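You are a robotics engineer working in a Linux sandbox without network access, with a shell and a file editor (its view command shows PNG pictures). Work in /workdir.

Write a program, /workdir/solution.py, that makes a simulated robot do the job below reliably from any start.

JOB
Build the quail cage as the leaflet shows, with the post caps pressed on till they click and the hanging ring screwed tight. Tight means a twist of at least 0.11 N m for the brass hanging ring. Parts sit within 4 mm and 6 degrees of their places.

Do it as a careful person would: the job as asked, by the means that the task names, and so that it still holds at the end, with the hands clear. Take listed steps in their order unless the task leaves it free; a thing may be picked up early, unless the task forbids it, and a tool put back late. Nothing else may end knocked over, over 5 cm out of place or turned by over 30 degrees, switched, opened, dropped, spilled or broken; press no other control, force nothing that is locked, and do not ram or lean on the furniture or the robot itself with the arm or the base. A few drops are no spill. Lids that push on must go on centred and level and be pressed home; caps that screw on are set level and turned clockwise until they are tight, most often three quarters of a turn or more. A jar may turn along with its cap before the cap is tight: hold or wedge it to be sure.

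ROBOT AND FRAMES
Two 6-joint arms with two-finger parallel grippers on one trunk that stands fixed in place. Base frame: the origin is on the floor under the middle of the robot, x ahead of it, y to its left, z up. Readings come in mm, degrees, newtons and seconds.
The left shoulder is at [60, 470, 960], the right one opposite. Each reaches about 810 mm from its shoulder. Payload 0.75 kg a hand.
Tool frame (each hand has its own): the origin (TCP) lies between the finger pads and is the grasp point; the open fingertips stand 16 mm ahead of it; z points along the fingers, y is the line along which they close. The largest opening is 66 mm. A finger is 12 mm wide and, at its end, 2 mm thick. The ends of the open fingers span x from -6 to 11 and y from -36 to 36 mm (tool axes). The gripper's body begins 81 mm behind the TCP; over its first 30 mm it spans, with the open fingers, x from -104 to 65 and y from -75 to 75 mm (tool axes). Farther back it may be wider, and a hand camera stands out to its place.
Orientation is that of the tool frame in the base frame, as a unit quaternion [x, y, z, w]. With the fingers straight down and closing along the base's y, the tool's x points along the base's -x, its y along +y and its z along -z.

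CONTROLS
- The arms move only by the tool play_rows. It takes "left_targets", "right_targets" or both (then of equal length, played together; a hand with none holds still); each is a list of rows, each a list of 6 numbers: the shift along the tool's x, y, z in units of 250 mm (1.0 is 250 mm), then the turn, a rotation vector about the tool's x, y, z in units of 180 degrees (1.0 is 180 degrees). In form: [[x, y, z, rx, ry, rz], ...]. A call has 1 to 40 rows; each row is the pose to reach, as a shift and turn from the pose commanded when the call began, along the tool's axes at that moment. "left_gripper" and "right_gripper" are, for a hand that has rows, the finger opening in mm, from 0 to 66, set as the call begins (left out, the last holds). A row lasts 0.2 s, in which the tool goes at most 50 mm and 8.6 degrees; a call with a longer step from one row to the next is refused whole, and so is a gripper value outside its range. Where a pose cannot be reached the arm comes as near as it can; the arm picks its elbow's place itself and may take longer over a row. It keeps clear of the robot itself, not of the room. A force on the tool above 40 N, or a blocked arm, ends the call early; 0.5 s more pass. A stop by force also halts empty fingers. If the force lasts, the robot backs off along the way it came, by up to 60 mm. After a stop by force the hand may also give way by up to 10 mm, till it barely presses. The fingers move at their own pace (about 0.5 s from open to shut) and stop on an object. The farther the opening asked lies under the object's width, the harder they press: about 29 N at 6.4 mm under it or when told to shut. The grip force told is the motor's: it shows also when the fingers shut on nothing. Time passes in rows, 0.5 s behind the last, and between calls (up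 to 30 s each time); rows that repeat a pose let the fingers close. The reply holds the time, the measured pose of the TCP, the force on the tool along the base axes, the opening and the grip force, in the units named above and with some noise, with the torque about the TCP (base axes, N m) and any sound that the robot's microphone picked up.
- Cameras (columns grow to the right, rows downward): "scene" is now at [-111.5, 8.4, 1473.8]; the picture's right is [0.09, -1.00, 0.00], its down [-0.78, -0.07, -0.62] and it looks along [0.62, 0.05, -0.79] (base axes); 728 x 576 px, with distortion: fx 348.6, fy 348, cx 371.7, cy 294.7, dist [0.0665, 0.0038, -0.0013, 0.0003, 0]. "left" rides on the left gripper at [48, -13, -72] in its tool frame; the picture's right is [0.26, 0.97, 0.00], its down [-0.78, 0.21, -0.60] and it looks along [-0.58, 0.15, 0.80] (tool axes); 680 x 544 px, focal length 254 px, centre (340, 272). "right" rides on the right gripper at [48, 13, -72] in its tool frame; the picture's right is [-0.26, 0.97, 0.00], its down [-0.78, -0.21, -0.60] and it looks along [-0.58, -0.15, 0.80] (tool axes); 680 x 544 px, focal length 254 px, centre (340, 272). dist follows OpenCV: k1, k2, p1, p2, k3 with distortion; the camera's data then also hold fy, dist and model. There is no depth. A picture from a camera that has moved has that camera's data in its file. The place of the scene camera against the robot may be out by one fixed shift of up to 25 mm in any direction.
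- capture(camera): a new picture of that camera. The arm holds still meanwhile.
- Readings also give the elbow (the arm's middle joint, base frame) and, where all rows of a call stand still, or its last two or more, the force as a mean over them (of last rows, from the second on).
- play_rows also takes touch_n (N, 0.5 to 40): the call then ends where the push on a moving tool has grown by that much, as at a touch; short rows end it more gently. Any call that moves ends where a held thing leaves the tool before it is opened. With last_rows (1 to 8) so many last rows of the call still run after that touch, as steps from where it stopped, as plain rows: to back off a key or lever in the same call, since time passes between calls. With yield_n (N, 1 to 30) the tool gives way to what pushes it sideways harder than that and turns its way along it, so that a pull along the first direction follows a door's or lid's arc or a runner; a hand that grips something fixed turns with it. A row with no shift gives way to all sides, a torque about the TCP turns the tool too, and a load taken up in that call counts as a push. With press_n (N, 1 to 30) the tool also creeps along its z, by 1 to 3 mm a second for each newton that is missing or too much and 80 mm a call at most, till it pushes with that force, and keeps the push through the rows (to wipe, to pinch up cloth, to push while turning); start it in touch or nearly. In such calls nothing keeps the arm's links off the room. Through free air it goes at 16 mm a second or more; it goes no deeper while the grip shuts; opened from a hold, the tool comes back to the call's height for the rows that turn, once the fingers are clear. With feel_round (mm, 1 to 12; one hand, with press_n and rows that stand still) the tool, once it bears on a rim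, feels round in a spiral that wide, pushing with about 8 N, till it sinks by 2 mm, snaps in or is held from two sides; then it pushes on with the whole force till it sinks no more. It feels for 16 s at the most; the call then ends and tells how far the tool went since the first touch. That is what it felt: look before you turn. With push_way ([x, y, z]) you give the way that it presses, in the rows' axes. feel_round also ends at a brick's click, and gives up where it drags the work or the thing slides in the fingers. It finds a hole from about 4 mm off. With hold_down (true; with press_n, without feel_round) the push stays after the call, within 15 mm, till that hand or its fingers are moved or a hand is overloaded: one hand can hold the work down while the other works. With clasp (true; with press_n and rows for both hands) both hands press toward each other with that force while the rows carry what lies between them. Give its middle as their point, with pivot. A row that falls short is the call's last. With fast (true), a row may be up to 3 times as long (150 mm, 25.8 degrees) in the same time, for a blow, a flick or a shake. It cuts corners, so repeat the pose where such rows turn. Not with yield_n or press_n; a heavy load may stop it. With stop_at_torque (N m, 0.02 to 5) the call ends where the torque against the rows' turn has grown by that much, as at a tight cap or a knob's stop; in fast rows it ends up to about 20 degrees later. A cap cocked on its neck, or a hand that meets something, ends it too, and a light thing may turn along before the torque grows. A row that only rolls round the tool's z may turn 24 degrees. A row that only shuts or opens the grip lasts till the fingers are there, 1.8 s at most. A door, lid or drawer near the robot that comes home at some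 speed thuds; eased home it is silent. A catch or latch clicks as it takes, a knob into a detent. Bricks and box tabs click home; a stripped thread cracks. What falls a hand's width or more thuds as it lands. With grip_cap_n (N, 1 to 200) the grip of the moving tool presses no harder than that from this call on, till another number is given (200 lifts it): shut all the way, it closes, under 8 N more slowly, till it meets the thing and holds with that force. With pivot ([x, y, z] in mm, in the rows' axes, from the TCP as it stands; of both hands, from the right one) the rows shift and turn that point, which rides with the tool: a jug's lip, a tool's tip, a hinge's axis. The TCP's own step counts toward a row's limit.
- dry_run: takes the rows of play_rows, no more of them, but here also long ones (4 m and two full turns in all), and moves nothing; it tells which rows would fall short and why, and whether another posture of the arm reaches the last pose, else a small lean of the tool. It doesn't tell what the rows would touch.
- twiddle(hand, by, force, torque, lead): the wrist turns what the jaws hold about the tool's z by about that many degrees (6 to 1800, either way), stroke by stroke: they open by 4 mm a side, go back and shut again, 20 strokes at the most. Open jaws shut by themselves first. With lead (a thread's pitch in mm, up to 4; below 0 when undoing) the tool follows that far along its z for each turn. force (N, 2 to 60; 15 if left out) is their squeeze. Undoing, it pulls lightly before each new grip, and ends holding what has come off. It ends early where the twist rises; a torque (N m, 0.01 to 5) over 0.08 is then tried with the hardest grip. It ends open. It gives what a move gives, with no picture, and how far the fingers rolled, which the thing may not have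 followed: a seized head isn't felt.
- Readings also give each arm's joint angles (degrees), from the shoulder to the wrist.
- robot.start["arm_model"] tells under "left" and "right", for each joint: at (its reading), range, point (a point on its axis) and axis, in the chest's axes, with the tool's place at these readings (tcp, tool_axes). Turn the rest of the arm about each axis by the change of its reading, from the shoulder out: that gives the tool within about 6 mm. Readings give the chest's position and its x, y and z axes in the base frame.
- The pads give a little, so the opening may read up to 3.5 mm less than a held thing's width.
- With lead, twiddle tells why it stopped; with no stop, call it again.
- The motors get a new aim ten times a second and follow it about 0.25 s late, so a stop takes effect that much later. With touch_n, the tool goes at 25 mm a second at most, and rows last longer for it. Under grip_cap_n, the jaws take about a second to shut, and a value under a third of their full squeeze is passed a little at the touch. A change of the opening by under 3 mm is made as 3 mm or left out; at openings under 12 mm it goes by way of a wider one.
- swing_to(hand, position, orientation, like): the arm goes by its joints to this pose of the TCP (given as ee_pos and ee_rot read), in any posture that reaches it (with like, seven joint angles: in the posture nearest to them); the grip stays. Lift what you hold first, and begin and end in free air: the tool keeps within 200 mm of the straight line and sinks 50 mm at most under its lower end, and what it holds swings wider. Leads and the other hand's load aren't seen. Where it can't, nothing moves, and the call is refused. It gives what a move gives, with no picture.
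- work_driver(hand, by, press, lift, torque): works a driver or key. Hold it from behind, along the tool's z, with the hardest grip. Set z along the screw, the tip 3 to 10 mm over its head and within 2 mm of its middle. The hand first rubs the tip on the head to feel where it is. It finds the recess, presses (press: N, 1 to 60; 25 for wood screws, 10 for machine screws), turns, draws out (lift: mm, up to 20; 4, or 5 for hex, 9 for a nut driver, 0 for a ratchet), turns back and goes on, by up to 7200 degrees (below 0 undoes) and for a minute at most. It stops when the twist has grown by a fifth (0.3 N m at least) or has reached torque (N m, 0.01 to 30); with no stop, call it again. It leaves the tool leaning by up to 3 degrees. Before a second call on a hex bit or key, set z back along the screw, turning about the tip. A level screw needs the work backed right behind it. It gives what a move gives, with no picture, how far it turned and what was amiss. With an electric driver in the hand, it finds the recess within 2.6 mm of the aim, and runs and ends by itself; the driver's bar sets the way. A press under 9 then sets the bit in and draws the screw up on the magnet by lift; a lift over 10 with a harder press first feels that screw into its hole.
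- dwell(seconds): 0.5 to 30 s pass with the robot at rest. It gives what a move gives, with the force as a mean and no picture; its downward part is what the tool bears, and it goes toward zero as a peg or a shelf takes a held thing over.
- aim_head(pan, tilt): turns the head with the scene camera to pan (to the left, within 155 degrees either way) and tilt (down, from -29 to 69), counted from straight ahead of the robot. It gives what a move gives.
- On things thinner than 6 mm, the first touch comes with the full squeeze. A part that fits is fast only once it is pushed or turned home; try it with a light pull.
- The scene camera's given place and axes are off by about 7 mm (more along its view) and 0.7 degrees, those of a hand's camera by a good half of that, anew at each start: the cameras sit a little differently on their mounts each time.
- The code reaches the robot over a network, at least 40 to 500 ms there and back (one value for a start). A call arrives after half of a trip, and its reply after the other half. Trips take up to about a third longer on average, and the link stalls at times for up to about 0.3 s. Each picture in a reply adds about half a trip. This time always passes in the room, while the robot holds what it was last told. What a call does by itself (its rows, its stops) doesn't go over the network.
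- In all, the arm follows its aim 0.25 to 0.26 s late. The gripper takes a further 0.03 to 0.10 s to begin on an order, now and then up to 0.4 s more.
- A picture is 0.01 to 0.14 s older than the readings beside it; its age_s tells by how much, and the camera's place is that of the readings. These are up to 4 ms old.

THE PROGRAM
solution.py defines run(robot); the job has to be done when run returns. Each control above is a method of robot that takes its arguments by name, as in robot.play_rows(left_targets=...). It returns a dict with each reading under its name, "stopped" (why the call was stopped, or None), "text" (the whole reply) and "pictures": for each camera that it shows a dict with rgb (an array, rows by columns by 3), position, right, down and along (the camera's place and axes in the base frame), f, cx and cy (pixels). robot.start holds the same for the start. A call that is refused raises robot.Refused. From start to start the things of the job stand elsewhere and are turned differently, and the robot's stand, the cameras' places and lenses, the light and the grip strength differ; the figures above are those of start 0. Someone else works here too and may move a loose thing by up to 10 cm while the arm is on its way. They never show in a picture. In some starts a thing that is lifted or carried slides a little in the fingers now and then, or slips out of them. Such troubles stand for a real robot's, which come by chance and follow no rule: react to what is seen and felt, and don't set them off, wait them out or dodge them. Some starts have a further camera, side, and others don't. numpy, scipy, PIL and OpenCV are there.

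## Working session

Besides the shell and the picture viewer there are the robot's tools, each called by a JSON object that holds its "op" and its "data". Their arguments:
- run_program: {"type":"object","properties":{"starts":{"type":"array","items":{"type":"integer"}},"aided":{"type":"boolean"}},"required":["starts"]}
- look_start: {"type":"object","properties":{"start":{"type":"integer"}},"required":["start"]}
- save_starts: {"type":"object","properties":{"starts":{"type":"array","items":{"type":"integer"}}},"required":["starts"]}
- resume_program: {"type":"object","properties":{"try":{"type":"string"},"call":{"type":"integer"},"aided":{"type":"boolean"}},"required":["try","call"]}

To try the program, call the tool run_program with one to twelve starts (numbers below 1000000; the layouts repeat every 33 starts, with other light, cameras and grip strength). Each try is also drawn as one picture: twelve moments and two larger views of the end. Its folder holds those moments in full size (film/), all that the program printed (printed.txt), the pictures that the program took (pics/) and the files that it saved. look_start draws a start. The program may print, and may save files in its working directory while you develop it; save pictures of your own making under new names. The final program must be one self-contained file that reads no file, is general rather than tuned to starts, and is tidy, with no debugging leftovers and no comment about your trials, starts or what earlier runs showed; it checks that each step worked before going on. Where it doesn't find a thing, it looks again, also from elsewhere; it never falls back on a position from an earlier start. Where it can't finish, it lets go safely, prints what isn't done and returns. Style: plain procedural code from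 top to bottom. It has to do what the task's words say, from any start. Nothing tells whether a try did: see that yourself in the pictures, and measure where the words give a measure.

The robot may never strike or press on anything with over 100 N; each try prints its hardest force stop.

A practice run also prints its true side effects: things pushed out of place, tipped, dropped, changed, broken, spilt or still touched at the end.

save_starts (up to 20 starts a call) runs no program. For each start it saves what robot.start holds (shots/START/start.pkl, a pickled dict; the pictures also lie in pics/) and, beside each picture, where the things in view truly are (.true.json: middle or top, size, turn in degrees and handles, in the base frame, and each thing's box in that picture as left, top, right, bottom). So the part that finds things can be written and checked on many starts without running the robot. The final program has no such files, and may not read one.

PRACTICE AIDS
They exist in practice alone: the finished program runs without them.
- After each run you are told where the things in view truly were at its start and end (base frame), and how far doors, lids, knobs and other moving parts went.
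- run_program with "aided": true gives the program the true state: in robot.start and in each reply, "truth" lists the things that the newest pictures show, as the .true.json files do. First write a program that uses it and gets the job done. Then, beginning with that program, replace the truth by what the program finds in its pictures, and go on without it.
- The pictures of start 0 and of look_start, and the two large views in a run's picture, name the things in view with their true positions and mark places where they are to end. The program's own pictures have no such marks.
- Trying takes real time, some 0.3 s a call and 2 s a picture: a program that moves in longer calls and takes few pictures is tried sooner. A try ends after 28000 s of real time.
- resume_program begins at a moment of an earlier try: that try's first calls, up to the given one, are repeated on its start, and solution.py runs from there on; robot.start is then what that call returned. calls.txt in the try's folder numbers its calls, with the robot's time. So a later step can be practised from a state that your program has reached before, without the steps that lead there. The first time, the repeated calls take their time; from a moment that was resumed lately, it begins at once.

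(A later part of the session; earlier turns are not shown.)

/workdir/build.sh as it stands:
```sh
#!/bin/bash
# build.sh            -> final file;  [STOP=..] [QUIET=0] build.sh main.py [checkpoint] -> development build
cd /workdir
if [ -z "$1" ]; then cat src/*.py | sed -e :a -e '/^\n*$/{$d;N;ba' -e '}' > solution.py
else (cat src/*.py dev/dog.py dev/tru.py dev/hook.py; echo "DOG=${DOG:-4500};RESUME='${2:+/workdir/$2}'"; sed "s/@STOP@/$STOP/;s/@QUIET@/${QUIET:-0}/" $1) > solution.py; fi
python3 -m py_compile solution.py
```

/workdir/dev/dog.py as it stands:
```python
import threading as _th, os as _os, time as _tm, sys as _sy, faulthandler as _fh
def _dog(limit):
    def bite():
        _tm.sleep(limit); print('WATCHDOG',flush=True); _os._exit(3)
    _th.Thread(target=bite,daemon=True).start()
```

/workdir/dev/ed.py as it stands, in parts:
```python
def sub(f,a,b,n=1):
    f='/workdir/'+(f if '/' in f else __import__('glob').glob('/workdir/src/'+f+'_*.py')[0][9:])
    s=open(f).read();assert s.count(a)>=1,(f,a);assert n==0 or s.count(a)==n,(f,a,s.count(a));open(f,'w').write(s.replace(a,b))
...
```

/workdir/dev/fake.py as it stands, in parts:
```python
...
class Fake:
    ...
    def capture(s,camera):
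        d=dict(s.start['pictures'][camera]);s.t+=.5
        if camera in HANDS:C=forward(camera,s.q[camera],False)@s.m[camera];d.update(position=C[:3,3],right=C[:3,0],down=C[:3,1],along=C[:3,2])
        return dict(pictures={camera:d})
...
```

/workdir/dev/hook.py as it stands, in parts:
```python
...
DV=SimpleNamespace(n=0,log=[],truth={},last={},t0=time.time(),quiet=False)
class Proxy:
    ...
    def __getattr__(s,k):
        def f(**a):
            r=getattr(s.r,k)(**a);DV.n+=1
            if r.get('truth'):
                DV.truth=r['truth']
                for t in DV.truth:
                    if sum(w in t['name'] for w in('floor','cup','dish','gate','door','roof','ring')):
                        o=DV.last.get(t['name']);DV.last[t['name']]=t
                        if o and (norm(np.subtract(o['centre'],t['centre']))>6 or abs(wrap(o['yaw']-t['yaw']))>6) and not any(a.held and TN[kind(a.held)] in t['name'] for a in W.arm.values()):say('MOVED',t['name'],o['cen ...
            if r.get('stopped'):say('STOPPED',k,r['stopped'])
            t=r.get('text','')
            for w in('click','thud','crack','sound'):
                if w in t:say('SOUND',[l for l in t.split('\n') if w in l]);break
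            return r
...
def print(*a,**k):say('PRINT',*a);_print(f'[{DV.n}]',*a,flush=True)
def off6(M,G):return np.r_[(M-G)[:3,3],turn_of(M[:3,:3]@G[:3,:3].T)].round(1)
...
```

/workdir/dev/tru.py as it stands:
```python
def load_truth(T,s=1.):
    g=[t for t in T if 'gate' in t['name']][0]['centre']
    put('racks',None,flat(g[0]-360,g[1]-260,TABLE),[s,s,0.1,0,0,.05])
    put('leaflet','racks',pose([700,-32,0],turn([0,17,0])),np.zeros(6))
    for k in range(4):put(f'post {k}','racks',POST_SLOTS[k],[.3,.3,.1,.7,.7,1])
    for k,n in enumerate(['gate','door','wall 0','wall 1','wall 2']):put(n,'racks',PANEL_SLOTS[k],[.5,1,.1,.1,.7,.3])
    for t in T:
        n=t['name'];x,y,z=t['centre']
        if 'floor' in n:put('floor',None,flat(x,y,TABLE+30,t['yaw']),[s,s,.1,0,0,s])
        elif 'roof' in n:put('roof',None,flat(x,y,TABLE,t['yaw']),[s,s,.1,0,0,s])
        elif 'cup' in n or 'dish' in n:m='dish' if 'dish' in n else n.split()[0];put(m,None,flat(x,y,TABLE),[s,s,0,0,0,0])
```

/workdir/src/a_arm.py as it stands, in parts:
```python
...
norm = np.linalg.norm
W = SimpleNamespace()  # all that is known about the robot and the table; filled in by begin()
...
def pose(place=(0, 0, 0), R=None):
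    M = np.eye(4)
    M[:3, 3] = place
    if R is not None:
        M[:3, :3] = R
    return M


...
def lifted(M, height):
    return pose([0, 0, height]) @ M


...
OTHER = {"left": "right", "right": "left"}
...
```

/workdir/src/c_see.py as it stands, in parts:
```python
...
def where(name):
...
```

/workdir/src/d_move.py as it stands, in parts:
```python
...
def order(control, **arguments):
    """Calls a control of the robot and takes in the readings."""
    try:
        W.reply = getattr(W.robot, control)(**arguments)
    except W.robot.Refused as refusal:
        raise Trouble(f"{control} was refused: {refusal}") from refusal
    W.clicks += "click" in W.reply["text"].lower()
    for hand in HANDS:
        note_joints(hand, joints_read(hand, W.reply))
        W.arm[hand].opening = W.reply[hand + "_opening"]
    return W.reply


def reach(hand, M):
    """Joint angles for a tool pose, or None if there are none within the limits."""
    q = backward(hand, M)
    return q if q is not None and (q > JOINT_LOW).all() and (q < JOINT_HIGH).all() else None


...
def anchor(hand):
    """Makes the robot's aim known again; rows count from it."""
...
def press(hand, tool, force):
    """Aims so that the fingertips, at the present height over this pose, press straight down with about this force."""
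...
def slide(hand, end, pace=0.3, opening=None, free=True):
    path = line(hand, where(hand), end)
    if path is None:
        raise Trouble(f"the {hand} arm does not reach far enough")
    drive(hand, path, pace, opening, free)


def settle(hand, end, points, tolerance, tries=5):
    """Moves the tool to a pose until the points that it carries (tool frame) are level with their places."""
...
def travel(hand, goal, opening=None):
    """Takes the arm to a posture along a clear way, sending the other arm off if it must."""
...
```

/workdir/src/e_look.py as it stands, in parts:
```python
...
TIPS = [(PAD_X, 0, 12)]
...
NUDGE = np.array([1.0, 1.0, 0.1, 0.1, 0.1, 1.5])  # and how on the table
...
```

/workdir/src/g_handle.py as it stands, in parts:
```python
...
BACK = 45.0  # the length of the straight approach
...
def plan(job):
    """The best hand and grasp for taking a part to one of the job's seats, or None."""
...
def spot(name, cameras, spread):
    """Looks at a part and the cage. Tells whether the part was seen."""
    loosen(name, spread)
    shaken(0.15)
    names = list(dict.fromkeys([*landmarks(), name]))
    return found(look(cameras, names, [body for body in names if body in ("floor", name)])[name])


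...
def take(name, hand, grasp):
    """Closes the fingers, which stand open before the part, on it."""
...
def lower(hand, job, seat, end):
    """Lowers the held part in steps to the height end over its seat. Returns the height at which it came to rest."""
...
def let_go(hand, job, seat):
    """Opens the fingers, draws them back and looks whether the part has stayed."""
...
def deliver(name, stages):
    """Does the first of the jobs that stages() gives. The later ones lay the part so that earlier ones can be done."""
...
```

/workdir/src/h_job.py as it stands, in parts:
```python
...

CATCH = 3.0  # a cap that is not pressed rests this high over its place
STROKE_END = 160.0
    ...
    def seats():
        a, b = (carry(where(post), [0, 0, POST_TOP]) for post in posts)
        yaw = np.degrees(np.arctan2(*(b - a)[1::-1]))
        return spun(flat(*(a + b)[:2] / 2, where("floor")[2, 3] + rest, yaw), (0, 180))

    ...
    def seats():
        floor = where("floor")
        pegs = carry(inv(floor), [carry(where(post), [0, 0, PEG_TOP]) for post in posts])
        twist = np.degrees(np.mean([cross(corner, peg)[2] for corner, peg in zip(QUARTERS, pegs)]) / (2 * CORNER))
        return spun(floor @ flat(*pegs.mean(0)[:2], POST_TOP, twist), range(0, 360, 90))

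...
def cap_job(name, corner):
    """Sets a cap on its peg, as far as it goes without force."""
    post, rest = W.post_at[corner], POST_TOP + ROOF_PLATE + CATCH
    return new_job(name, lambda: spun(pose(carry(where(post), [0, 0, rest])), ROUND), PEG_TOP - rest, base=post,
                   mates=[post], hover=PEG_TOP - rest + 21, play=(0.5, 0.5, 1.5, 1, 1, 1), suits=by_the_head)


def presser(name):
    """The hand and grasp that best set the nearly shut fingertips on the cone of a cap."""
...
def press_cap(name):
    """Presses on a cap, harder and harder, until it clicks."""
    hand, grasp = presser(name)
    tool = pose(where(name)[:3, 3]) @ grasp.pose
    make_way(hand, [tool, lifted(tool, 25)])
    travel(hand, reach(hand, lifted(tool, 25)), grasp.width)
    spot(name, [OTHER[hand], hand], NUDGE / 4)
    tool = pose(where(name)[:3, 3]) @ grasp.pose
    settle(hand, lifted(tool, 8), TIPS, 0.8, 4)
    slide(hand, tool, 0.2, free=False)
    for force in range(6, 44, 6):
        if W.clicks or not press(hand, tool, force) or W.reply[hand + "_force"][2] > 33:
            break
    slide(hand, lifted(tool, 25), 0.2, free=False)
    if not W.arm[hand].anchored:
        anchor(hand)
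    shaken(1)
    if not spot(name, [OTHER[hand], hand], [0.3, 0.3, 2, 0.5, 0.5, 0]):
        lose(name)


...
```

View /workdir/runs/014_start7/film.png

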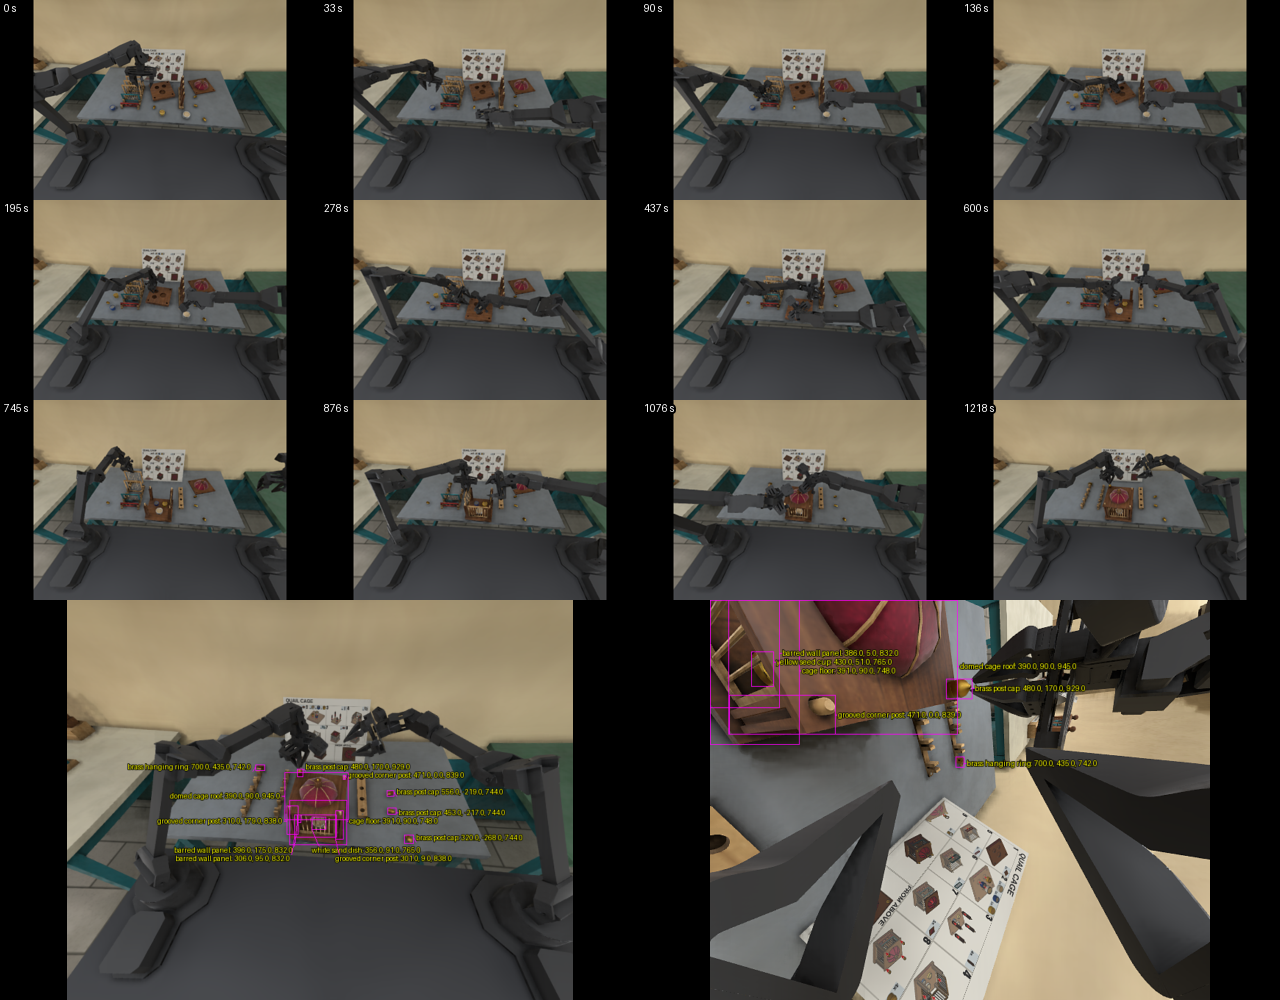

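```bash
cd /workdir; python3 dev/lg.py 014_start7 672 735 m | cut -c1-200; python3 dev/lg.py 014_start25 570 620 | cut -c1-200
```

```text
672 r [391.8 92. 971.7] err [0.2 -0. 1.8 0.3 0. -0.] F [3.7, 4.4, 4.9] c
672 lowered to 0.3
673 fingers 38 38.3 0.1
674 r [376.3 67.4 1006.6] err [1.1 0.3 6.5 1. -0.5 -0.] F [10.0, 15.0, 1.4] 
676 lr f=97 p0=66 p1=84 p2=100 p3=80 roof=67
676 misfit roof [0.6 0.7]
676 misfit roof [0.6 0.7]
676 misfit roof [0.6 0.7]
676 CK place_cap
676 plan cap 0 None
676 plan cap 1 None
676 plan cap 2 ('left', 0.85, 'tilt', 48, 'w', 20.5, array([0., 0., 12.]), 'drop', 0)
676 plan cap 3 None
676 misfit cap 2 [397.8 199.5]
676 misfit cap 2 [397.8 199.5]
676 misfit cap 2 [397.8 199.5]
676 plan cap 2 ('left', 0.85, 'tilt', 48, 'w', 20.5, array([0., 0., 12.]), 'drop', 0)
677 l [413.6 525.6 785.8] err [-1.4 0.2 1.2 0.4 0.2 -0.4] F [0.0, -1.7, 3.6] 
678 r [515.9 -17.9 1029.5] err [0.4 0.2 3. 0.4 0. -0.] F [-16.0, -8.6, -4.4] 
679 l cap2=60
680 l [421.3 537.9 767.7] err [1.4 0.4 1. 0.1 -0.2 0.] F [-6.9, -0.8, 5.8] 
681 l cap2=77
682 l [423.6 541.5 762.9] err [0.4 0.7 0.3 0. -0.3 0.1] F [-7.4, -0.3, 5.2] 
683 l [429. 549.8 750.3] err [-0.4 -0. 0.3 -0. -0. 0.] F [-7.1, -1.0, 6.0] 
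684 fingers 0 20.2 32.6
685 l [429.4 549.9 785.6] err [-1.2 1.9 0.6 0.1 0.1 0.3] F [3.4, 0.4, -7.8] c
686 l cap2=90 cap 2:[0.4 -0.3 -0.2 -2.1 1.3 1.]
688 l [480.7 177.1 969.6] err [-0.2 0.2 -0.9 0.1 0.1 -0.] F [-2.3, 2.2, 3.6] 
690 rl f=6 p0=100 p2=77 roof=53 cap2=97 f:[2.3 -0.7 0. 0. -0. 0.3] dish:[2.3 -0.9 0. 0. -0. 0.3] blue:[2.2 -0.5 0. -0. -0. 0.3] yellow:[2.5 -0.5 0. -0. -0. 0.3] p 0:[2.2 -0.1 0.5 -0.1 -0.5 -0.7] p 1:[
691 l [481.5 176.9 956.2] err [0.8 0.5 -0.2 -0.1 -0.2 0.4] F [2.6, 0.4, 4.8] 
693 rl f=17 p0=93 p2=80 roof=51 cap2=97 cap 2:[0.4 -1.6 0.3 -0.7 -0.6 0.1]
694 l [481.7 176. 954.3] err [-0.8 0.1 -1.2 0.3 0.1 0.] F [-11.4, 4.5, -1.3] 
695 l [481.7 176. 954.3] err [-0.1 0.1 -0.4 0.1 0.1 -0.1] F [-12.6, 4.0, -0.9] 
696 l [481.7 176. 950.5] err [1.4 0.3 0.5 -0. -0.2 0.2] F [2.0, -0.3, 4.9] 
697 l [481.7 176. 947.] err [0.6 -0.4 0.3 -0.2 -0. 0.1] F [2.5, 0.5, 4.6] c
698 l [481.7 176. 943.5] err [0. -0.2 -0.2 -0.1 0. -0.] F [1.7, -0.5, 5.2] c
699 l [481.7 176. 940.] err [0.4 -0.3 0.4 -0.1 -0.1 0.] F [1.9, 0.6, 4.9] c
700 l [481.7 176. 937.5] err [-0.1 -0.3 0.3 -0.1 -0. 0.] F [3.5, 0.1, 4.9] c
700 lowered to 0.5
701 fingers 33.5 33.2 0.2
702 l [473.4 206.3 969.7] err [0.3 -0.7 0.8 -0.2 -0.3 -0.3] F [12.5, -3.9, -2.8] 
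704 rl f=33 p0=91 p2=85 roof=63 cap2=81
704 misfit cap 2 [0.4 0.6]
704 misfit cap 2 [0.4 0.6]
704 misfit cap 2 [0.4 0.6]
704 presser left 0
705 l [482.2 168.9 980.7] err [-0.4 0. -0.7 0.1 0.1 0.2] F [-16.5, 11.5, -6.6] 
707 rl f=59 p0=85 p2=88 roof=62 cap2=79
708 l [482.3 169.4 963.7] err [0.7 0.7 0.3 0.3 -0. 0.1] F [2.7, -1.7, 5.4] 
709 l [482.3 169.4 963.7] err [-0.2 0. -0.5 -0.1 0.1 0.2] F [15.5, -12.0, 0.8] 
710 l [482.3 169.4 955.7] err [0.5 -0.2 1. 0. -0.2 -0.2] F [0.4, -1.1, 6.8] c
711 pressed 6 [0.8 -0.5 -0.3 -0. -0.3 -0.3] [-0.7, -0.3, 9.9] 13.8 clicks 0
712 pressed 12 [0.6 -0.2 -0.6 0. -0.3 -0.1] [6.7, -4.6, 18.3] 14.0 clicks 0
713 pressed 18 [0.1 0.3 -1.9 0.1 -0.1 -0.4] [2.6, -1.5, 18.4] 14.3 clicks 0
714 pressed 24 [-0. 0.6 -2.4 0.1 -0.3 -0.5] [3.3, -1.0, 22.1] 14.6 clicks 0
715 pressed 30 [-0.5 1. -2.3 0.2 -0.2 -0.5] [-7.2, 5.6, 21.2] 14.6 clicks 0
716 pressed 36 [-0.3 1.1 -2.4 0.1 -0.2 -0.4] [-1.2, 0.6, 28.1] 14.6 clicks 0
717 STOPPED play_rows stopped in row 5 (left hand): the force on the tool passed its limit at 40 N (the readings are from after the stop); the commanded pose is now the measured one
717 pressed 42 [-0.2 1. -1.9 -0.1 -0.4 -0.4] [-0.5, 0.2, 3.5] 14.0 clicks 0
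718 STOPPED play_rows stopped in row 3 (left hand): the held thing left the tool; the commanded pose is now the measured one
718 PRINT Trying again: the left arm was stopped: stopped in row 3 (left hand): the held thing left the tool; the commanded pose is now the measured one
719 fingers 25.6 25.4 0.1
720 l [483. 170. 997.5] err [0.2 -0.3 1.1 -0.1 -0.1 0.] F [-9.4, 5.9, -6.4] c
721 anchor left [0.03 0.25 -0.01 -0.09 0.02 0.]
721 plan cap 0 None
721 plan cap 1 None
721 plan cap 3 None
721 misfit cap 2 [1. 0.6]
721 misfit cap 2 [1. 0.6]
721 misfit cap 2 [1. 0.6]
721 presser left 0
722 l [482.3 169.4 980.7] err [-0.1 0.5 -4.5 0.3 0.2 -0.2] F [3.6, -2.6, 5.0] 
724 rl f=58 p0=31 p2=86 roof=63 cap2=70
725 l [481.2 169.6 963.6] err [0. 0.2 1.9 0.1 0. 0.2] F [18.6, -13.7, 3.0] 
726 l [481.2 169.6 955.6] err [0.8 -0.4 -0.5 -0.3 -0.3 0.] F [0.3, 0.1, 6.9] c
727 pressed 6 [0.5 -0.1 -0.9 -0.3 -0.2 0.1] [8.4, -6.9, 16.2] 13.8 clicks 0
728 pressed 12 [0.5 -0. -0.9 -0.3 -0.2 0.1] [-4.3, 3.2, 12.0] 13.8 clicks 0
729 pressed 18 [0.2 0.5 -1.3 -0.3 0. 0.1] [-2.9, 2.0, 15.6] 14.3 clicks 0
730 pressed 24 [0.2 0.6 -1.5 -0.2 -0.1 0.] [4.9, -4.9, 24.8] 14.3 clicks 0
731 pressed 30 [-0.4 1.3 -1.4 -0.2 0. 0.] [-9.7, 7.1, 18.5] 14.6 clicks 0
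732 pressed 36 [-0.1 1.1 -1.5 -0.2 -0.1 0.] [10.6, -7.3, 33.4] 14.6 clicks 0
733 STOPPED play_rows stopped in row 5 (left hand): the held thing left the tool; the commanded pose is now the measured one
733 PRINT Trying again: the left arm was stopped: stopped in row 5 (left hand): the held thing left the tool; the commanded pose is now the measured one
734 fingers 25.3 25.4 0.0
735 l [482.3 169.6 997.2] err [0.6 -0.2 5.3 -0.4 -0.5 -0.] F [-13.5, 9.9, -6.1] c
571 l cap2=88 cap 2:[0.2 0.1 1.7 -0.4 -0.6 -0.5]
576 try slid cap 2 [0.3 -1. -0.4 -1.8 -0.5 -0.]
576 rl f=80 p0=87 roof=85 cap2=100 f:[1.3 1.9 0. 0. -0. -0.1] dish:[1.3 1.8 0. 0. -0. -0.1] blue:[1.2 2. 0. 0. -0. -0.1] yellow:[1.4 2. 0. 0. -0. -0.1] p 0:[1.5 1.7 0.1 -0.1 0.2 -0.3] p 1:[1.5 2. 0. 0
579 rl f=86 p0=90 roof=79 cap2=85
585 lowered to -0.1
589 rl f=84 p0=100 roof=84 cap2=74
589 misfit cap 2 [0.5 0.8]
589 misfit cap 2 [0.5 0.8]
589 misfit cap 2 [0.5 0.8]
589 presser left 0
594 rl f=56 p0=47 roof=36 cap2=64
597 pressed 6 [0.1 0.3 -1.5 0.1 -0. 0.1] [-3.9, 2.6, 6.0] 13.0 clicks 0
598 pressed 12 [0.4 0.1 -1.9 0. -0.2 0.1] [6.6, -5.2, 16.0] 13.2 clicks 0
599 pressed 18 [0. 0.5 -2.8 0.1 -0.1 0.1] [2.0, -1.2, 17.6] 13.5 clicks 0
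600 pressed 24 [0. 0.5 -3.2 0.1 -0.1 0.1] [6.6, -5.3, 22.8] 14.0 clicks 0
601 pressed 30 [0.1 0.5 -3.3 -0. -0.1 0.1] [7.5, -7.1, 26.0] 14.5 clicks 0
602 pressed 36 [0.1 0.8 -3.6 -0.1 -0.1 0.1] [4.9, -4.8, 28.8] 15.0 clicks 0
603 pressed 42 [-0.1 0.8 -4.1 -0.1 -0.1 0.1] [6.4, -5.7, 32.3] 15.5 clicks 0
604 STOPPED play_rows stopped in row 4 (left hand): the held thing left the tool; the commanded pose is now the measured one
604 PRINT Trying again: the left arm was stopped: stopped in row 4 (left hand): the held thing left the tool; the commanded pose is now the measured one
607 misfit cap 2 [1. 0.8]
607 misfit cap 2 [1. 0.8]
607 misfit cap 2 [1. 0.8]
607 presser left 0
610 rl f=88 p0=12 roof=40 cap2=66 f:[0.4 -1.7 0. 0. 0. -0.2] dish:[0.4 -1.8 0. 0. 0. -0.2] p 0:[0.7 -1.9 0. -0.6 -0.2 -0.3] p 2:[0.1 -2. 0. -0. 0. -0.2]
613 pressed 6 [0.9 1.3 4.6 -0.5 -0.6 0.1] [0.2, 0.9, 12.5] 11.5 clicks 0
614 pressed 12 [0.9 1.6 4.5 -0.2 -0.5 0.] [-3.5, 2.7, 8.7] 11.5 clicks 0
615 pressed 18 [0.6 1.8 4.4 -0.1 -0.3 0.] [3.1, -1.4, 16.4] 11.5 clicks 0
616 pressed 24 [0.5 1.7 4.4 -0. -0.2 0.] [-6.0, 4.6, 14.4] 11.2 clicks 0
617 pressed 30 [0.5 1.2 4.3 -0.2 -0.2 -0.1] [-2.6, 2.4, 20.2] 11.5 clicks 0
618 pressed 36 [0.7 1.1 4.3 -0.2 -0.3 -0.1] [6.4, -5.5, 28.9] 11.5 clicks 0
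619 pressed 42 [0.4 1.2 4.2 -0.1 -0.3 -0.] [0.3, -1.4, 27.7] 11.2 clicks 0
```

```bash
cd /workdir; ls runs/014_start7/pics | sed -n '1,3p'; ls runs/014_start7/pics | grep -E "^0?7(0|2)" | head -20; ls runs/014_start7/pics | wc -l; ls runs/014_start7/pics | tail -12; ls v; ls runs | head -40
```

```text
000_left.json
000_left.png
000_right.json
702_left.json
702_left.png
703_right.json
703_right.png
404
780_right.json
780_right.png
781_left.json
781_left.png
795_right.json
795_right.png
796_left.json
796_left.png
813_right.json
813_right.png
814_left.json
814_left.png
a.png
b.png
t.png
002_start1
004_start0
005_start0
006_start2
006_start25
006_start30
007_start2
008_start0
009_start0
009_start10
009_start19
009_start2
009_start27
009_start6
010_start0
010_start19
010_start2
010_start6
011_start0
011_start10
011_start19
011_start2
011_start6
012_start14
012_start2
012_start22
012_start31
012_start6
013_start2
014_start0
014_start12
014_start15
014_start18
014_start2
014_start21
014_start25
014_start4
014_start7
014_start9
```

```bash
cd /workdir; cat show.py; python3 - <<'E'
import cv2,numpy as np,glob
R='runs/014_start7/'
fs=sorted(glob.glob(R+'pics/7[3-9]*_right.png'))+sorted(glob.glob(R+'pics/8*_right.png'));print(fs)
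E
ls runs/014_start7/o_07*
```

```text
import cv2,sys,numpy as np
# show.py cols scale files[:x0,y0,x1,y1][@rot]
cols=int(sys.argv[1]);sc=float(sys.argv[2]);ims=[]
for a in sys.argv[3:]:
    rot=a.endswith('@');a=a.rstrip('@')
    f,*c=a.split(':');im=cv2.imread(f)
    if c: x0,y0,x1,y1=map(int,c[0].split(','));im=im[y0:y1,x0:x1]
    if rot: im=im[::-1,::-1]
    im=cv2.resize(im,None,fx=sc,fy=sc,interpolation=cv2.INTER_CUBIC if sc>1 else cv2.INTER_AREA)
    cv2.putText(im,f.split('/')[-1][:-4],(3,14),0,.5,(0,0,255),1);ims.append(im)
H=max(i.shape[0] for i in ims);W=max(i.shape[1] for i in ims)
ims=[cv2.copyMakeBorder(i,0,H-i.shape[0],0,W-i.shape[1],0) for i in ims]
while len(ims)%cols: ims.append(ims[0]*0)
cv2.imwrite('/workdir/v/a.png',np.vstack([np.hstack(ims[i:i+cols]) for i in range(0,len(ims),cols)]))
['runs/014_start7/pics/732_right.png', 'runs/014_start7/pics/745_right.png', 'runs/014_start7/pics/748_right.png', 'runs/014_start7/pics/759_right.png', 'runs/014_start7/pics/762_right.png', 'runs/014_start7/pics/780_right.png', 'runs/014_start7/pics/795_right.png', 'runs/014_start7/pics/813_right.png']
runs/014_start7/o_0703.jpg
runs/014_start7/o_0704.jpg
runs/014_start7/o_0706.jpg
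runs/014_start7/o_0707.jpg
runs/014_start7/o_0723.jpg
runs/014_start7/o_0724.jpg
runs/014_start7/o_0738.jpg
runs/014_start7/o_0739.jpg
runs/014_start7/o_0755.jpg
runs/014_start7/o_0756.jpg
```

```bash
cd /workdir; R=runs/014_start7; python3 show.py 2 1 $R/pics/759_right.png $R/pics/813_right.png $R/pics/814_left.png $R/pics/780_right.png
```

```text
(no output)
```

View /workdir/v/a.png

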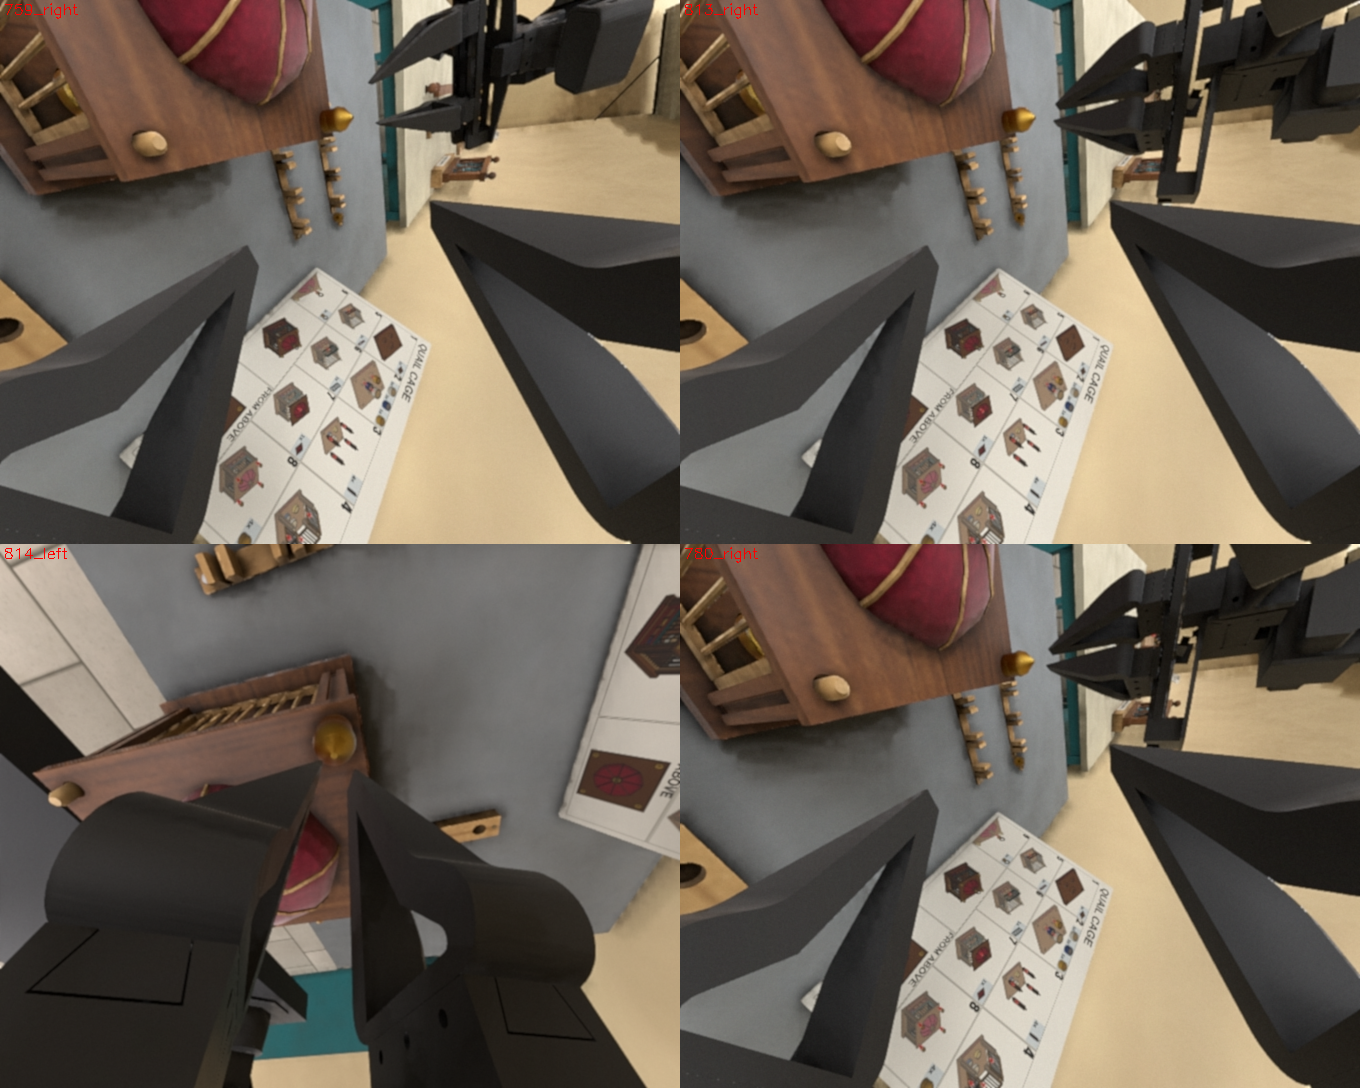

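```bash
cd /workdir; cat dev/ed.py; python3 - <<'E'
exec(open('dev/ed.py').read())
sub('h','''    slide(hand, lifted(tool, 25), 0.2, free=False)
    if not W.arm[hand].anchored:''','''    press(hand, tool, 0)
    slide(hand, lifted(tool, 25), 0.2, grasp.ajar, free=False)
    if not W.arm[hand].anchored:''')
s=open('dev/hook.py').read().replace("for w in('click','thud','crack','sound'):","for w in('heard','click','thud','crack','sound'):");open('dev/hook.py','w').write(s)
E
cat > dev/t4.py <<'E'
def tz(tag,name):
    capture('right');c=where(name)[:3,3]
    print(tag,[(t['name'][-6:],t['centre'],t['tilt'],t['foot_top_z']) for t in DV.truth if norm((c-t['centre'])[:2])<20 or 'roof' in t['name']])
def pull(name,job,push=0):
    ch=plan(SimpleNamespace(**{**vars(job),'hover':10}));hand=ch.hand
    tool=where(name)@ch.grasp.taken
    travel(hand,reach(hand,tool@pose([0,0,-BACK])),ch.grasp.wide);take(name,hand,ch.grasp)
    t0=where(hand);tz('held',name)
    slide(hand,lifted(t0,7),0.2,free=False);tz('lifted',name);print(off6(where(hand),t0),W.reply[hand+'_force'])
    slide(hand,t0,0.2,free=False)
    let_go(hand,job,job.seats()[0]);tz('back',name)
def builtin(name,n):
    hand,grasp=presser(name);tool=pose(where(name)[:3,3])@grasp.pose
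    travel(hand,reach(hand,lifted(tool,25)),grasp.width)
    spot(name,[OTHER[hand],hand],NUDGE/4);tool=pose(where(name)[:3,3])@grasp.pose
    settle(hand,lifted(tool,8),TIPS,0.8,4);slide(hand,tool,0.2,free=False)
    for f in n:
        r=order('play_rows',**{hand+'_targets':[[0]*6]*15},press_n=f);print(f,off6(where(hand),tool),r['text'][:700]);tz('pressed',name)
    W.arm[hand].aim=W.arm[hand].q.copy();anchor(hand)
    slide(hand,lifted(tool,25),0.2,26,free=False)
def dev_run(robot):
    name='cap 2';job=cap_job(name,0);DV.quiet=False
    deliver(name,lambda:[job]);tz('set',name)
    pull(name,job)
    press_cap(name);tz('after press',name)
    pull(name,job)
    builtin(name,[15,22,30])
    pull(name,job)
E
DOG=1500 ./build.sh dev/t4.py runs/014_start7/ck_676.pkl
```

```text
def sub(f,a,b,n=1):
    f='/workdir/'+(f if '/' in f else __import__('glob').glob('/workdir/src/'+f+'_*.py')[0][9:])
    s=open(f).read();assert s.count(a)>=1,(f,a);assert n==0 or s.count(a)==n,(f,a,s.count(a));open(f,'w').write(s.replace(a,b))
def redef(f,name,new):
    import re
    f='/workdir/'+(f if '/' in f else __import__('glob').glob('/workdir/src/'+f+'_*.py')[0][9:])
    s=open(f).read();m=re.search(r'^def '+name+r'\(.*?(?=^\S|\Z)',s,re.S|re.M);assert m,name
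    open(f,'w').write(s[:m.start()]+(new.strip('\n')+'\n\n\n' if new else '')+s[m.end():])
```

```bash
cd /workdir; sed -n '670,680p' runs/014_start7/calls.txt; grep -n "676 " runs/014_start7/log.txt | head -3
```

```text
670 1070.3 s play_rows
671 1071.6 s play_rows
672 1072.7 s play_rows
673 1074.0 s play_rows
674 1076.1 s play_rows
675 1076.3 s capture
676 1076.6 s capture
677 1082.0 s play_rows
678 1085.9 s play_rows
679 1086.2 s capture
680 1088.1 s play_rows
859:[676 1076s] look lr floor=97 post0=66 post1=84 post2=100 post3=80 roof=67
860:[676 1076s]   misfit roof [0.6 0.7]
861:[676 1076s]   misfit roof [0.6 0.7]
```

{"op": "resume_program", "data": {"try": "014_start7", "call": 676, "aided": true}}

```text
start 7: the program ran to its end; ended at 1263 s after 123 calls; force stops 0; side effects: none; picture: runs/015_start7/film.png
truly, at the start (base frame, mm): cage floor middle [613.0, 96.0, 748.0], turned 109.0 degrees; yellow seed cup middle [355.0, 68.0, 749.0], turned 24.0 degrees; blue grit cup middle [377.0, 490.0, 749.0], turned 118.0 degrees; white sand dish middle [348.0, -128.0, 749.0], turned -36.0 degrees; grooved corner post middle [445.0, -90.0, 828.0], turned -90.0 degrees; grooved corner post middle [510.0, -90.0, 828.0], turned -90.0 degrees; grooved corner post middle [575.0, -90.0, 828.0], turned -90.0 degrees; grooved corner post middle [640.0, -90.0, 828.0], turned -90.0 degrees; red feeding gate middle [410.0, 350.0, 762.0], turned -90.0 degrees; teal cage door middle [470.0, 350.0, 785.0], turned -90.0 degrees; barred wall panel middle [530.0, 350.0, 808.0], turned -90.0 degrees; barred wall panel middle [590.0, 350.0, 808.0], turned -90.0 degrees; barred wall panel middle [650.0, 350.0, 808.0], turned -90.0 degrees;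 domed cage roof middle [715.0, -297.0, 775.0], turned 107.0 degrees; brass post cap middle [408.0, 143.0, 744.0], turned -9.0 degrees; brass post cap middle [556.0, -219.0, 744.0], turned -58.0 degrees
truly, at the end (base frame, mm): cage floor middle [391.0, 90.0, 748.0], turned 87.0 degrees; white sand dish middle [356.0, 91.0, 765.0], turned 51.0 degrees; grooved corner post middle [480.0, 170.0, 839.0], turned -93.0 degrees; grooved corner post middle [310.0, 179.0, 839.0], turned -3.0 degrees; grooved corner post middle [471.0, 1.0, 839.0], turned -3.0 degrees; grooved corner post middle [302.0, 9.0, 839.0], turned -93.0 degrees; barred wall panel middle [387.0, 5.0, 832.0], turned 177.0 degrees; barred wall panel middle [306.0, 93.0, 832.0], turned -93.0 degrees; domed cage roof middle [391.0, 89.0, 945.0], turned 177.0 degrees; brass post cap middle [310.0, 178.0, 929.0], turned 124.0 degrees; brass post cap middle [556.0, -219.0, 744.0], turned -58.0 degrees; brass post cap middle [320.0, -268.0, 744.0], turned 25.0 degrees; brass post cap middle [453.0, -217.0, 744.0], turned 63.0 degrees; brass hanging ring middle [700.0, 435.0, 742.0], turned 146.0 degrees
[903.0, 988.0]), ('st cap', [311.0, 177.0, 929.0], 1, [913.0, 945.0])]
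[777] 22 [ 3.  -3.1 -0.5 -1.6 -1.4  0.3] clock: 1231.6
left_ee_pos: [318.1, 181.0, 952.2]
left_ee_rot: [-0.137, 0.99, -0.003, 0.008]
left_force: [2.5, -2.1, 26.0]
left_mean force: [4.12, -3.56, 26.55]
left_wrist_torque: [0.08, 0.26, 0.01]
left_opening: 14.6
left_finger_force: 10.9
left_joint angles: [48.5, 8.0, 0.0, 100.9, -0.6, 70.3, 64.5]
left_elbow: [127.0, 393.9, 1248.9]
right_ee_pos: [349.5, 14.9, 989.7]
right_ee_rot: [0.461, 0.614, 0.425, -0.48]
right_force: [-0.4, -0.3, -0.7]
right_mean force: [-0.21, -0.27, 0.27]
right_wrist_torque: [-0.01, 0.0, 0.02]
right_opening: 65.9
right_finger_force: 0.1
right_joint angles: [41.6, 28.1, 0.0, 96.7, 99.0, 59.6, 50.8]
right_elbow: [205.0, -341.0, 1197.1]
left joints allow a turn about t
[778] pressed [('r post', [311.0, 177.0, 839.0], 1, [750.0, 927.0]), ('e roof', [392.0, 87.0, 945.0], 0, [903.0, 987.0]), ('st cap', [312.0, 176.0, 929.0], 1, [913.0, 945.0])]
[779] 30 [ 3.8 -3.6 -0.6 -2.1 -2.   0.2] clock: 1235.6
left_ee_pos: [318.9, 180.5, 952.0]
left_ee_rot: [-0.137, 0.99, -0.008, 0.013]
left_force: [1.4, -1.2, 35.8]
left_mean force: [3.06, -2.5, 35.41]
left_wrist_torque: [0.33, 0.49, -0.01]
left_opening: 14.9
left_finger_force: 11.1
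left_joint angles: [48.5, 7.7, 0.0, 101.3, -0.7, 69.4, 64.5]
left_elbow: [125.8, 396.0, 1248.9]
right_ee_pos: [349.5, 14.9, 989.7]
right_ee_rot: [0.461, 0.614, 0.425, -0.48]
right_force: [-0.2, 0.4, 1.2]
right_mean force: [-0.19, -0.35, 0.16]
right_wrist_torque: [0.0, -0.01, -0.01]
right_opening: 65.9
right_finger_force: 0.0
right_joint angles: [41.6, 28.1, 0.0, 96.7, 99.0, 59.6, 50.8]
right_elbow: [205.0, -341.0, 1197.1]
left joints allow a turn about th
[780] pressed [('r post', [311.0, 177.0, 839.0], 1, [750.0, 927.0]), ('e roof', [393.0, 86.0, 945.0], 0, [903.0, 988.0]), ('st cap', [312.0, 175.0, 929.0], 1, [913.0, 945.0])]
[791] held [('r post', [311.0, 178.0, 839.0], 0, [750.0, 927.0]), ('e roof', [392.0, 88.0, 945.0], 0, [903.0, 987.0]), ('st cap', [311.0, 178.0, 929.0], 1, [913.0, 945.0])]
[793] lifted [('r post', [310.0, 179.0, 844.0], 0, [755.0, 933.0]), ('e roof', [392.0, 88.0, 948.0], 1, [903.0, 993.0]), ('st cap', [311.0, 179.0, 934.0], 1, [919.0, 950.0])]
[793] [-0.   1.3  5.5  0.3 -0.1  0. ] [1.4, -0.2, -11.3]
[799] back [('r post', [310.0, 179.0, 839.0], 0, [750.0, 927.0]), ('e roof', [391.0, 89.0, 945.0], 0, [903.0, 987.0]), ('st cap', [310.0, 178.0, 929.0], 0, [913.0, 944.0])]
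[799] FINISHED
```

```bash
cd /workdir; grep -E "PRINT (held|lifted|set|back|after|\[)|pressed [0-9]|SOUND|STOPPED" runs/015_start7/log.txt | cut -c1-260; grep -E "^left joints" -A3 runs/015_start7/printed.txt | head -5
```

```text
[717 1144s] PRINT set [('r post', [310.0, 179.0, 839.0], 0, [750.0, 927.0]), ('e roof', [390.0, 90.0, 945.0], 0, [903.0, 987.0]), ('st cap', [310.0, 179.0, 930.0], 0, [915.0, 946.0])]
[726 1159s] PRINT held [('r post', [310.0, 179.0, 839.0], 0, [750.0, 927.0]), ('e roof', [390.0, 90.0, 945.0], 0, [903.0, 987.0]), ('st cap', [310.0, 179.0, 930.0], 0, [915.0, 946.0])]
[728 1161s] PRINT lifted [('r post', [310.0, 179.0, 839.0], 0, [750.0, 927.0]), ('e roof', [390.0, 90.0, 945.0], 0, [903.0, 987.0]), ('st cap', [309.0, 179.0, 937.0], 0, [921.0, 953.0])]
[728 1161s] PRINT [-0.8  0.1  6.6 -0.   0.2  0.1] [0.5, -0.6, -8.1]
[734 1167s] PRINT back [('r post', [310.0, 179.0, 839.0], 0, [750.0, 927.0]), ('e roof', [390.0, 90.0, 945.0], 0, [903.0, 987.0]), ('st cap', [310.0, 180.0, 930.0], 0, [915.0, 946.0])]
[741 1178s]   pressed 6 [ 0.2 -0.   1.4 -0.1 -0.3 -0.3] [2.3, -2.3, 10.3] 13.0 clicks 0
[742 1180s]   pressed 12 [ 0.1 -0.1  0.9 -0.1 -0.3 -0.3] [3.1, -3.8, 15.2] 13.5 clicks 0
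[743 1182s]   pressed 18 [-0.1 -0.1  0.5 -0.1 -0.2 -0.3] [1.9, -4.0, 18.3] 13.8 clicks 0
[744 1182s] SOUND ['heard: snap']
[744 1184s]   pressed 24 [-0.4  0.3 -0.7 -0.1 -0.2 -0.3] [3.8, -3.4, 20.9] 14.0 clicks 0
[745 1186s]   pressed 30 [-0.1  0.3 -1.  -0.1 -0.4 -0.3] [3.7, -3.6, 27.2] 14.3 clicks 0
[746 1188s]   pressed 36 [ 0.   0.2 -1.1 -0.1 -0.4 -0.3] [2.5, -2.5, 29.0] 14.3 clicks 0
[747 1189s]   pressed 42 [-0.   0.3 -1.2 -0.1 -0.4 -0.3] [2.4, -2.5, 31.8] 14.6 clicks 0
[748 1191s]   pressed 0 [-0.1 -0.  -1.1 -0.2 -0.4 -0.3] [-0.4, -0.2, 8.7] 14.6 clicks 0
[752 1193s] PRINT after press [('r post', [310.0, 179.0, 839.0], 0, [750.0, 927.0]), ('e roof', [390.0, 90.0, 945.0], 0, [903.0, 987.0]), ('st cap', [310.0, 179.0, 929.0], 0, [913.0, 944.0])]
[760 1206s] PRINT held [('r post', [309.0, 179.0, 839.0], 0, [750.0, 927.0]), ('e roof', [390.0, 90.0, 945.0], 0, [903.0, 987.0]), ('st cap', [309.0, 179.0, 929.0], 0, [913.0, 945.0])]
[762 1207s] PRINT lifted [('r post', [309.0, 179.0, 842.0], 1, [754.0, 931.0]), ('e roof', [390.0, 90.0, 947.0], 1, [903.0, 991.0]), ('st cap', [308.0, 179.0, 933.0], 0, [917.0, 948.0])]
[762 1207s] PRINT [-0.5  0.2  3.7  0.4  0.1 -0.2] [2.3, -1.5, -12.6]
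[768 1213s] PRINT back [('r post', [310.0, 179.0, 839.0], 0, [750.0, 927.0]), ('e roof', [390.0, 90.0, 945.0], 0, [903.0, 987.0]), ('st cap', [310.0, 180.0, 929.0], 0, [913.0, 944.0])]
[791 1254s] PRINT held [('r post', [311.0, 178.0, 839.0], 0, [750.0, 927.0]), ('e roof', [392.0, 88.0, 945.0], 0, [903.0, 987.0]), ('st cap', [311.0, 178.0, 929.0], 1, [913.0, 945.0])]
[793 1255s] PRINT lifted [('r post', [310.0, 179.0, 844.0], 0, [755.0, 933.0]), ('e roof', [392.0, 88.0, 948.0], 1, [903.0, 993.0]), ('st cap', [311.0, 179.0, 934.0], 1, [919.0, 950.0])]
[793 1255s] PRINT [-0.   1.3  5.5  0.3 -0.1  0. ] [1.4, -0.2, -11.3]
[799 1261s] PRINT back [('r post', [310.0, 179.0, 839.0], 0, [750.0, 927.0]), ('e roof', [391.0, 89.0, 945.0], 0, [903.0, 987.0]), ('st cap', [310.0, 178.0, 929.0], 0, [913.0, 944.0])]
left joints allow a turn about th
[776] pressed [('r post', [310.0, 178.0, 839.0], 1, [750.0, 927.0]), ('e roof', [392.0, 88.0, 945.0], 0, [903.0, 988.0]), ('st cap', [311.0, 177.0, 929.0], 1, [913.0, 945.0])]
[777] 22 [ 3.  -3.1 -0.5 -1.6 -1.4  0.3] clock: 1231.6
left_ee_pos: [318.1, 181.0, 952.2]
--
```

```bash
cd /workdir; python3 - <<'E'
exec(open('dev/ed.py').read())
sub('d','''    W.clicks += "click" in W.reply["text"].lower()''','''    W.clicks += "snap" in W.reply["text"] or "click" in W.reply["text"]''')
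sub('h','CATCH = 3.0  # a cap that is not pressed rests this high over its place','CATCH = 3.5  # a cap that is not yet pressed rests this high over the roof')
E
grep -E "CK" runs/014_start0/log.txt | cut -c1-60 | tr '\n' ';'; python3 dev/lg.py 014_start0 318 412 p | cut -c1-250
```

```text
[19 38s] CK clear_away dish None wall 64 cpu 8;[38 70s] CK clear_away blue None wall 120 cpu 11;[38 70s] CK clear_away yellow None wall 120 cpu 11;[57 103s] CK clear_away cap 1 None wall 177 cpu 14;[57 103s] CK clear_away cap 3 None wall 177 cpu 14;[57 103s] CK clear_away ring left wall 177 cpu 14;[57 103s] CK clear_away cap 0 left wall 177 cpu 14;[79 147s] CK clear_away cap 2 right wall 253 cpu 18;[79 147s] CK draw_floor  wall 253 cpu 18;[118 212s] CK place dish wall 374 cpu 24;[146 255s] CK place blue wall 455 cpu 28;[177 299s] CK place yellow wall 537 cpu 31;[207 349s] CK place_post  wall 626 cpu 35;[248 413s] CK place_post  wall 740 cpu 39;[282 468s] CK place_post  wall 844 cpu 42;[318 520s] CK place_post  wall 955 cpu 45;[604 1006s] CK end wall 2000 cpu 72;318 lr f=65 dish=61 blue=69 yellow=81 p0=86 p2=89 | F[-3.6 2.7] post 2[-0.3 -0.8 -0.4]t0/0.3
318 misfit post 2 [0.2 0.9]
318 misfit post 2 [0.2 0.9]
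318 misfit post 2 [0.2 0.9]
318 CK place_post
318 misfit post 3 [345.3 10.5]
318 misfit post 3 [345.3 10.5]
318 misfit post 3 [345.3 10.5]
318 plan post 3 ('right', 0.65, 'tilt', 40, 'w', 22, array([0., 0., 106.]), 'drop', 0)
321 r p3=85 p 3:[-1. -1.6 -0. -0.1 -0. 0.3] | F[-3.6 2.7] post 3[ 0.4 -2.6 -0.5]t0/0.2
323 r p3=88 | F[-3.6 2.7] post 3[ 0.3 -1.2 -0.5]t0/0.2
330 fingers 0 21.2 29.0
332 try slid post 3 [-19.4 -0.4 1.6 -0.2 12.7 1.1]
332 r p3=23 | F[-3.6 2.7] post 3[ 1.2 -0.2 -0.2]t2/5.2
336 try slid post 3 [-0.8 -2.7 24.5 -1.5 -0.6 -0.1]
336 lr f=85 dish=88 blue=70 yellow=96 p0=96 p1=84 p2=85 p3=71 p 3:[-1. -3.8 23.8 -3. 0.5 -0.2] | F[-3.9 2.5] post 3[ 0. 0.5 23.8]t1/1.4
339 lr f=85 dish=90 blue=68 yellow=93 p1=84 p2=89 p3=80 p 3:[-8.2 -2.5 -15. -0.1 4.8 -0.7] | F[-4. 2.5] post 3[ 1.8 -0.2 10.6]t3/2.2
351 lowered to 9.1
355 try slid post 3 [-8.7 1. -6. 0.6 5.8 0.3]
355 lr f=94 dish=81 blue=64 yellow=90 p0=85 p1=78 p2=87 p3=78 f:[2.3 5.7 -0. 0. -0. -1.4] dish:[3.2 5.7 -0. 0. -0. -1.4] blue:[1.4 4.9 -0. 0. -0. -1.4] yellow:[1.4 6.6 0. -0. -0. -1.4] p 0:[4.5 3.7 -0. -0.2 -0.1 -1.5] p 1:[4.3 7.8 -0. | F[-4.7 2.3] p
362 lowered to 14.7
367 lr f=89 dish=69 blue=60 yellow=65 p0=100 p1=44 p2=76 p3=80 f:[-3.4 -0.1 0. -0. -0. 0.5] dish:[-3.7 -0.1 -0. 0. 0. 0.5] blue:[-3. 0.2 0. -0. -0. 0.5] yellow:[-3. -0.4 0.1 -0. 0. 0.4] p 0:[-4.1 0.7 0. -0.3 -0.3 0.3] p 1:[-4.1 -0.8 - | F[-8.1 2.2] p
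374 lowered to 15.1
378 lr f=96 dish=79 blue=46 yellow=77 p0=96 p1=71 p2=89 p3=74 f:[3.8 -0.3 -0. 0. -0. -0.4] dish:[4. -0.3 -0. 0. -0. -0.4] blue:[3.5 -0.5 -0. 0. -0. -0.4] yellow:[3.5 -0. -0. 0. -0.1 -0.4] p 0:[4.4 -0.9 0. 0.4 0. -0.6] p 1:[4.3 0.5 -0. | F[-4.3 1.9] p
385 lowered to 14.3
391 lr f=91 dish=74 blue=55 yellow=75 p0=90 p2=71 p3=77 p 3:[-0.9 0.2 -0.4 0.1 1.9 0.5] | F[-3.4 2.1] post 3[ 1.4 -0.5 -0.1]t3/1.7
398 lowered to 13.7
402 lr f=98 dish=74 blue=52 yellow=77 p0=92 p2=84 p3=77 | F[-3.8 2.1] post 3[ 0.5 -0.7 0.4]t4/1.5
409 lowered to 13.9
410 PRINT Trying again: the post 3 does not go into its place
412 r f=97 dish=65 blue=50 yellow=54 p0=93 p2=81 p3=63 p 3:[4.7 1.1 -0.1 1. -2.9 -0.8] | F[-3.7 2.1] post 3[ 1.5 0.4 -0.6]t7/7.5
```

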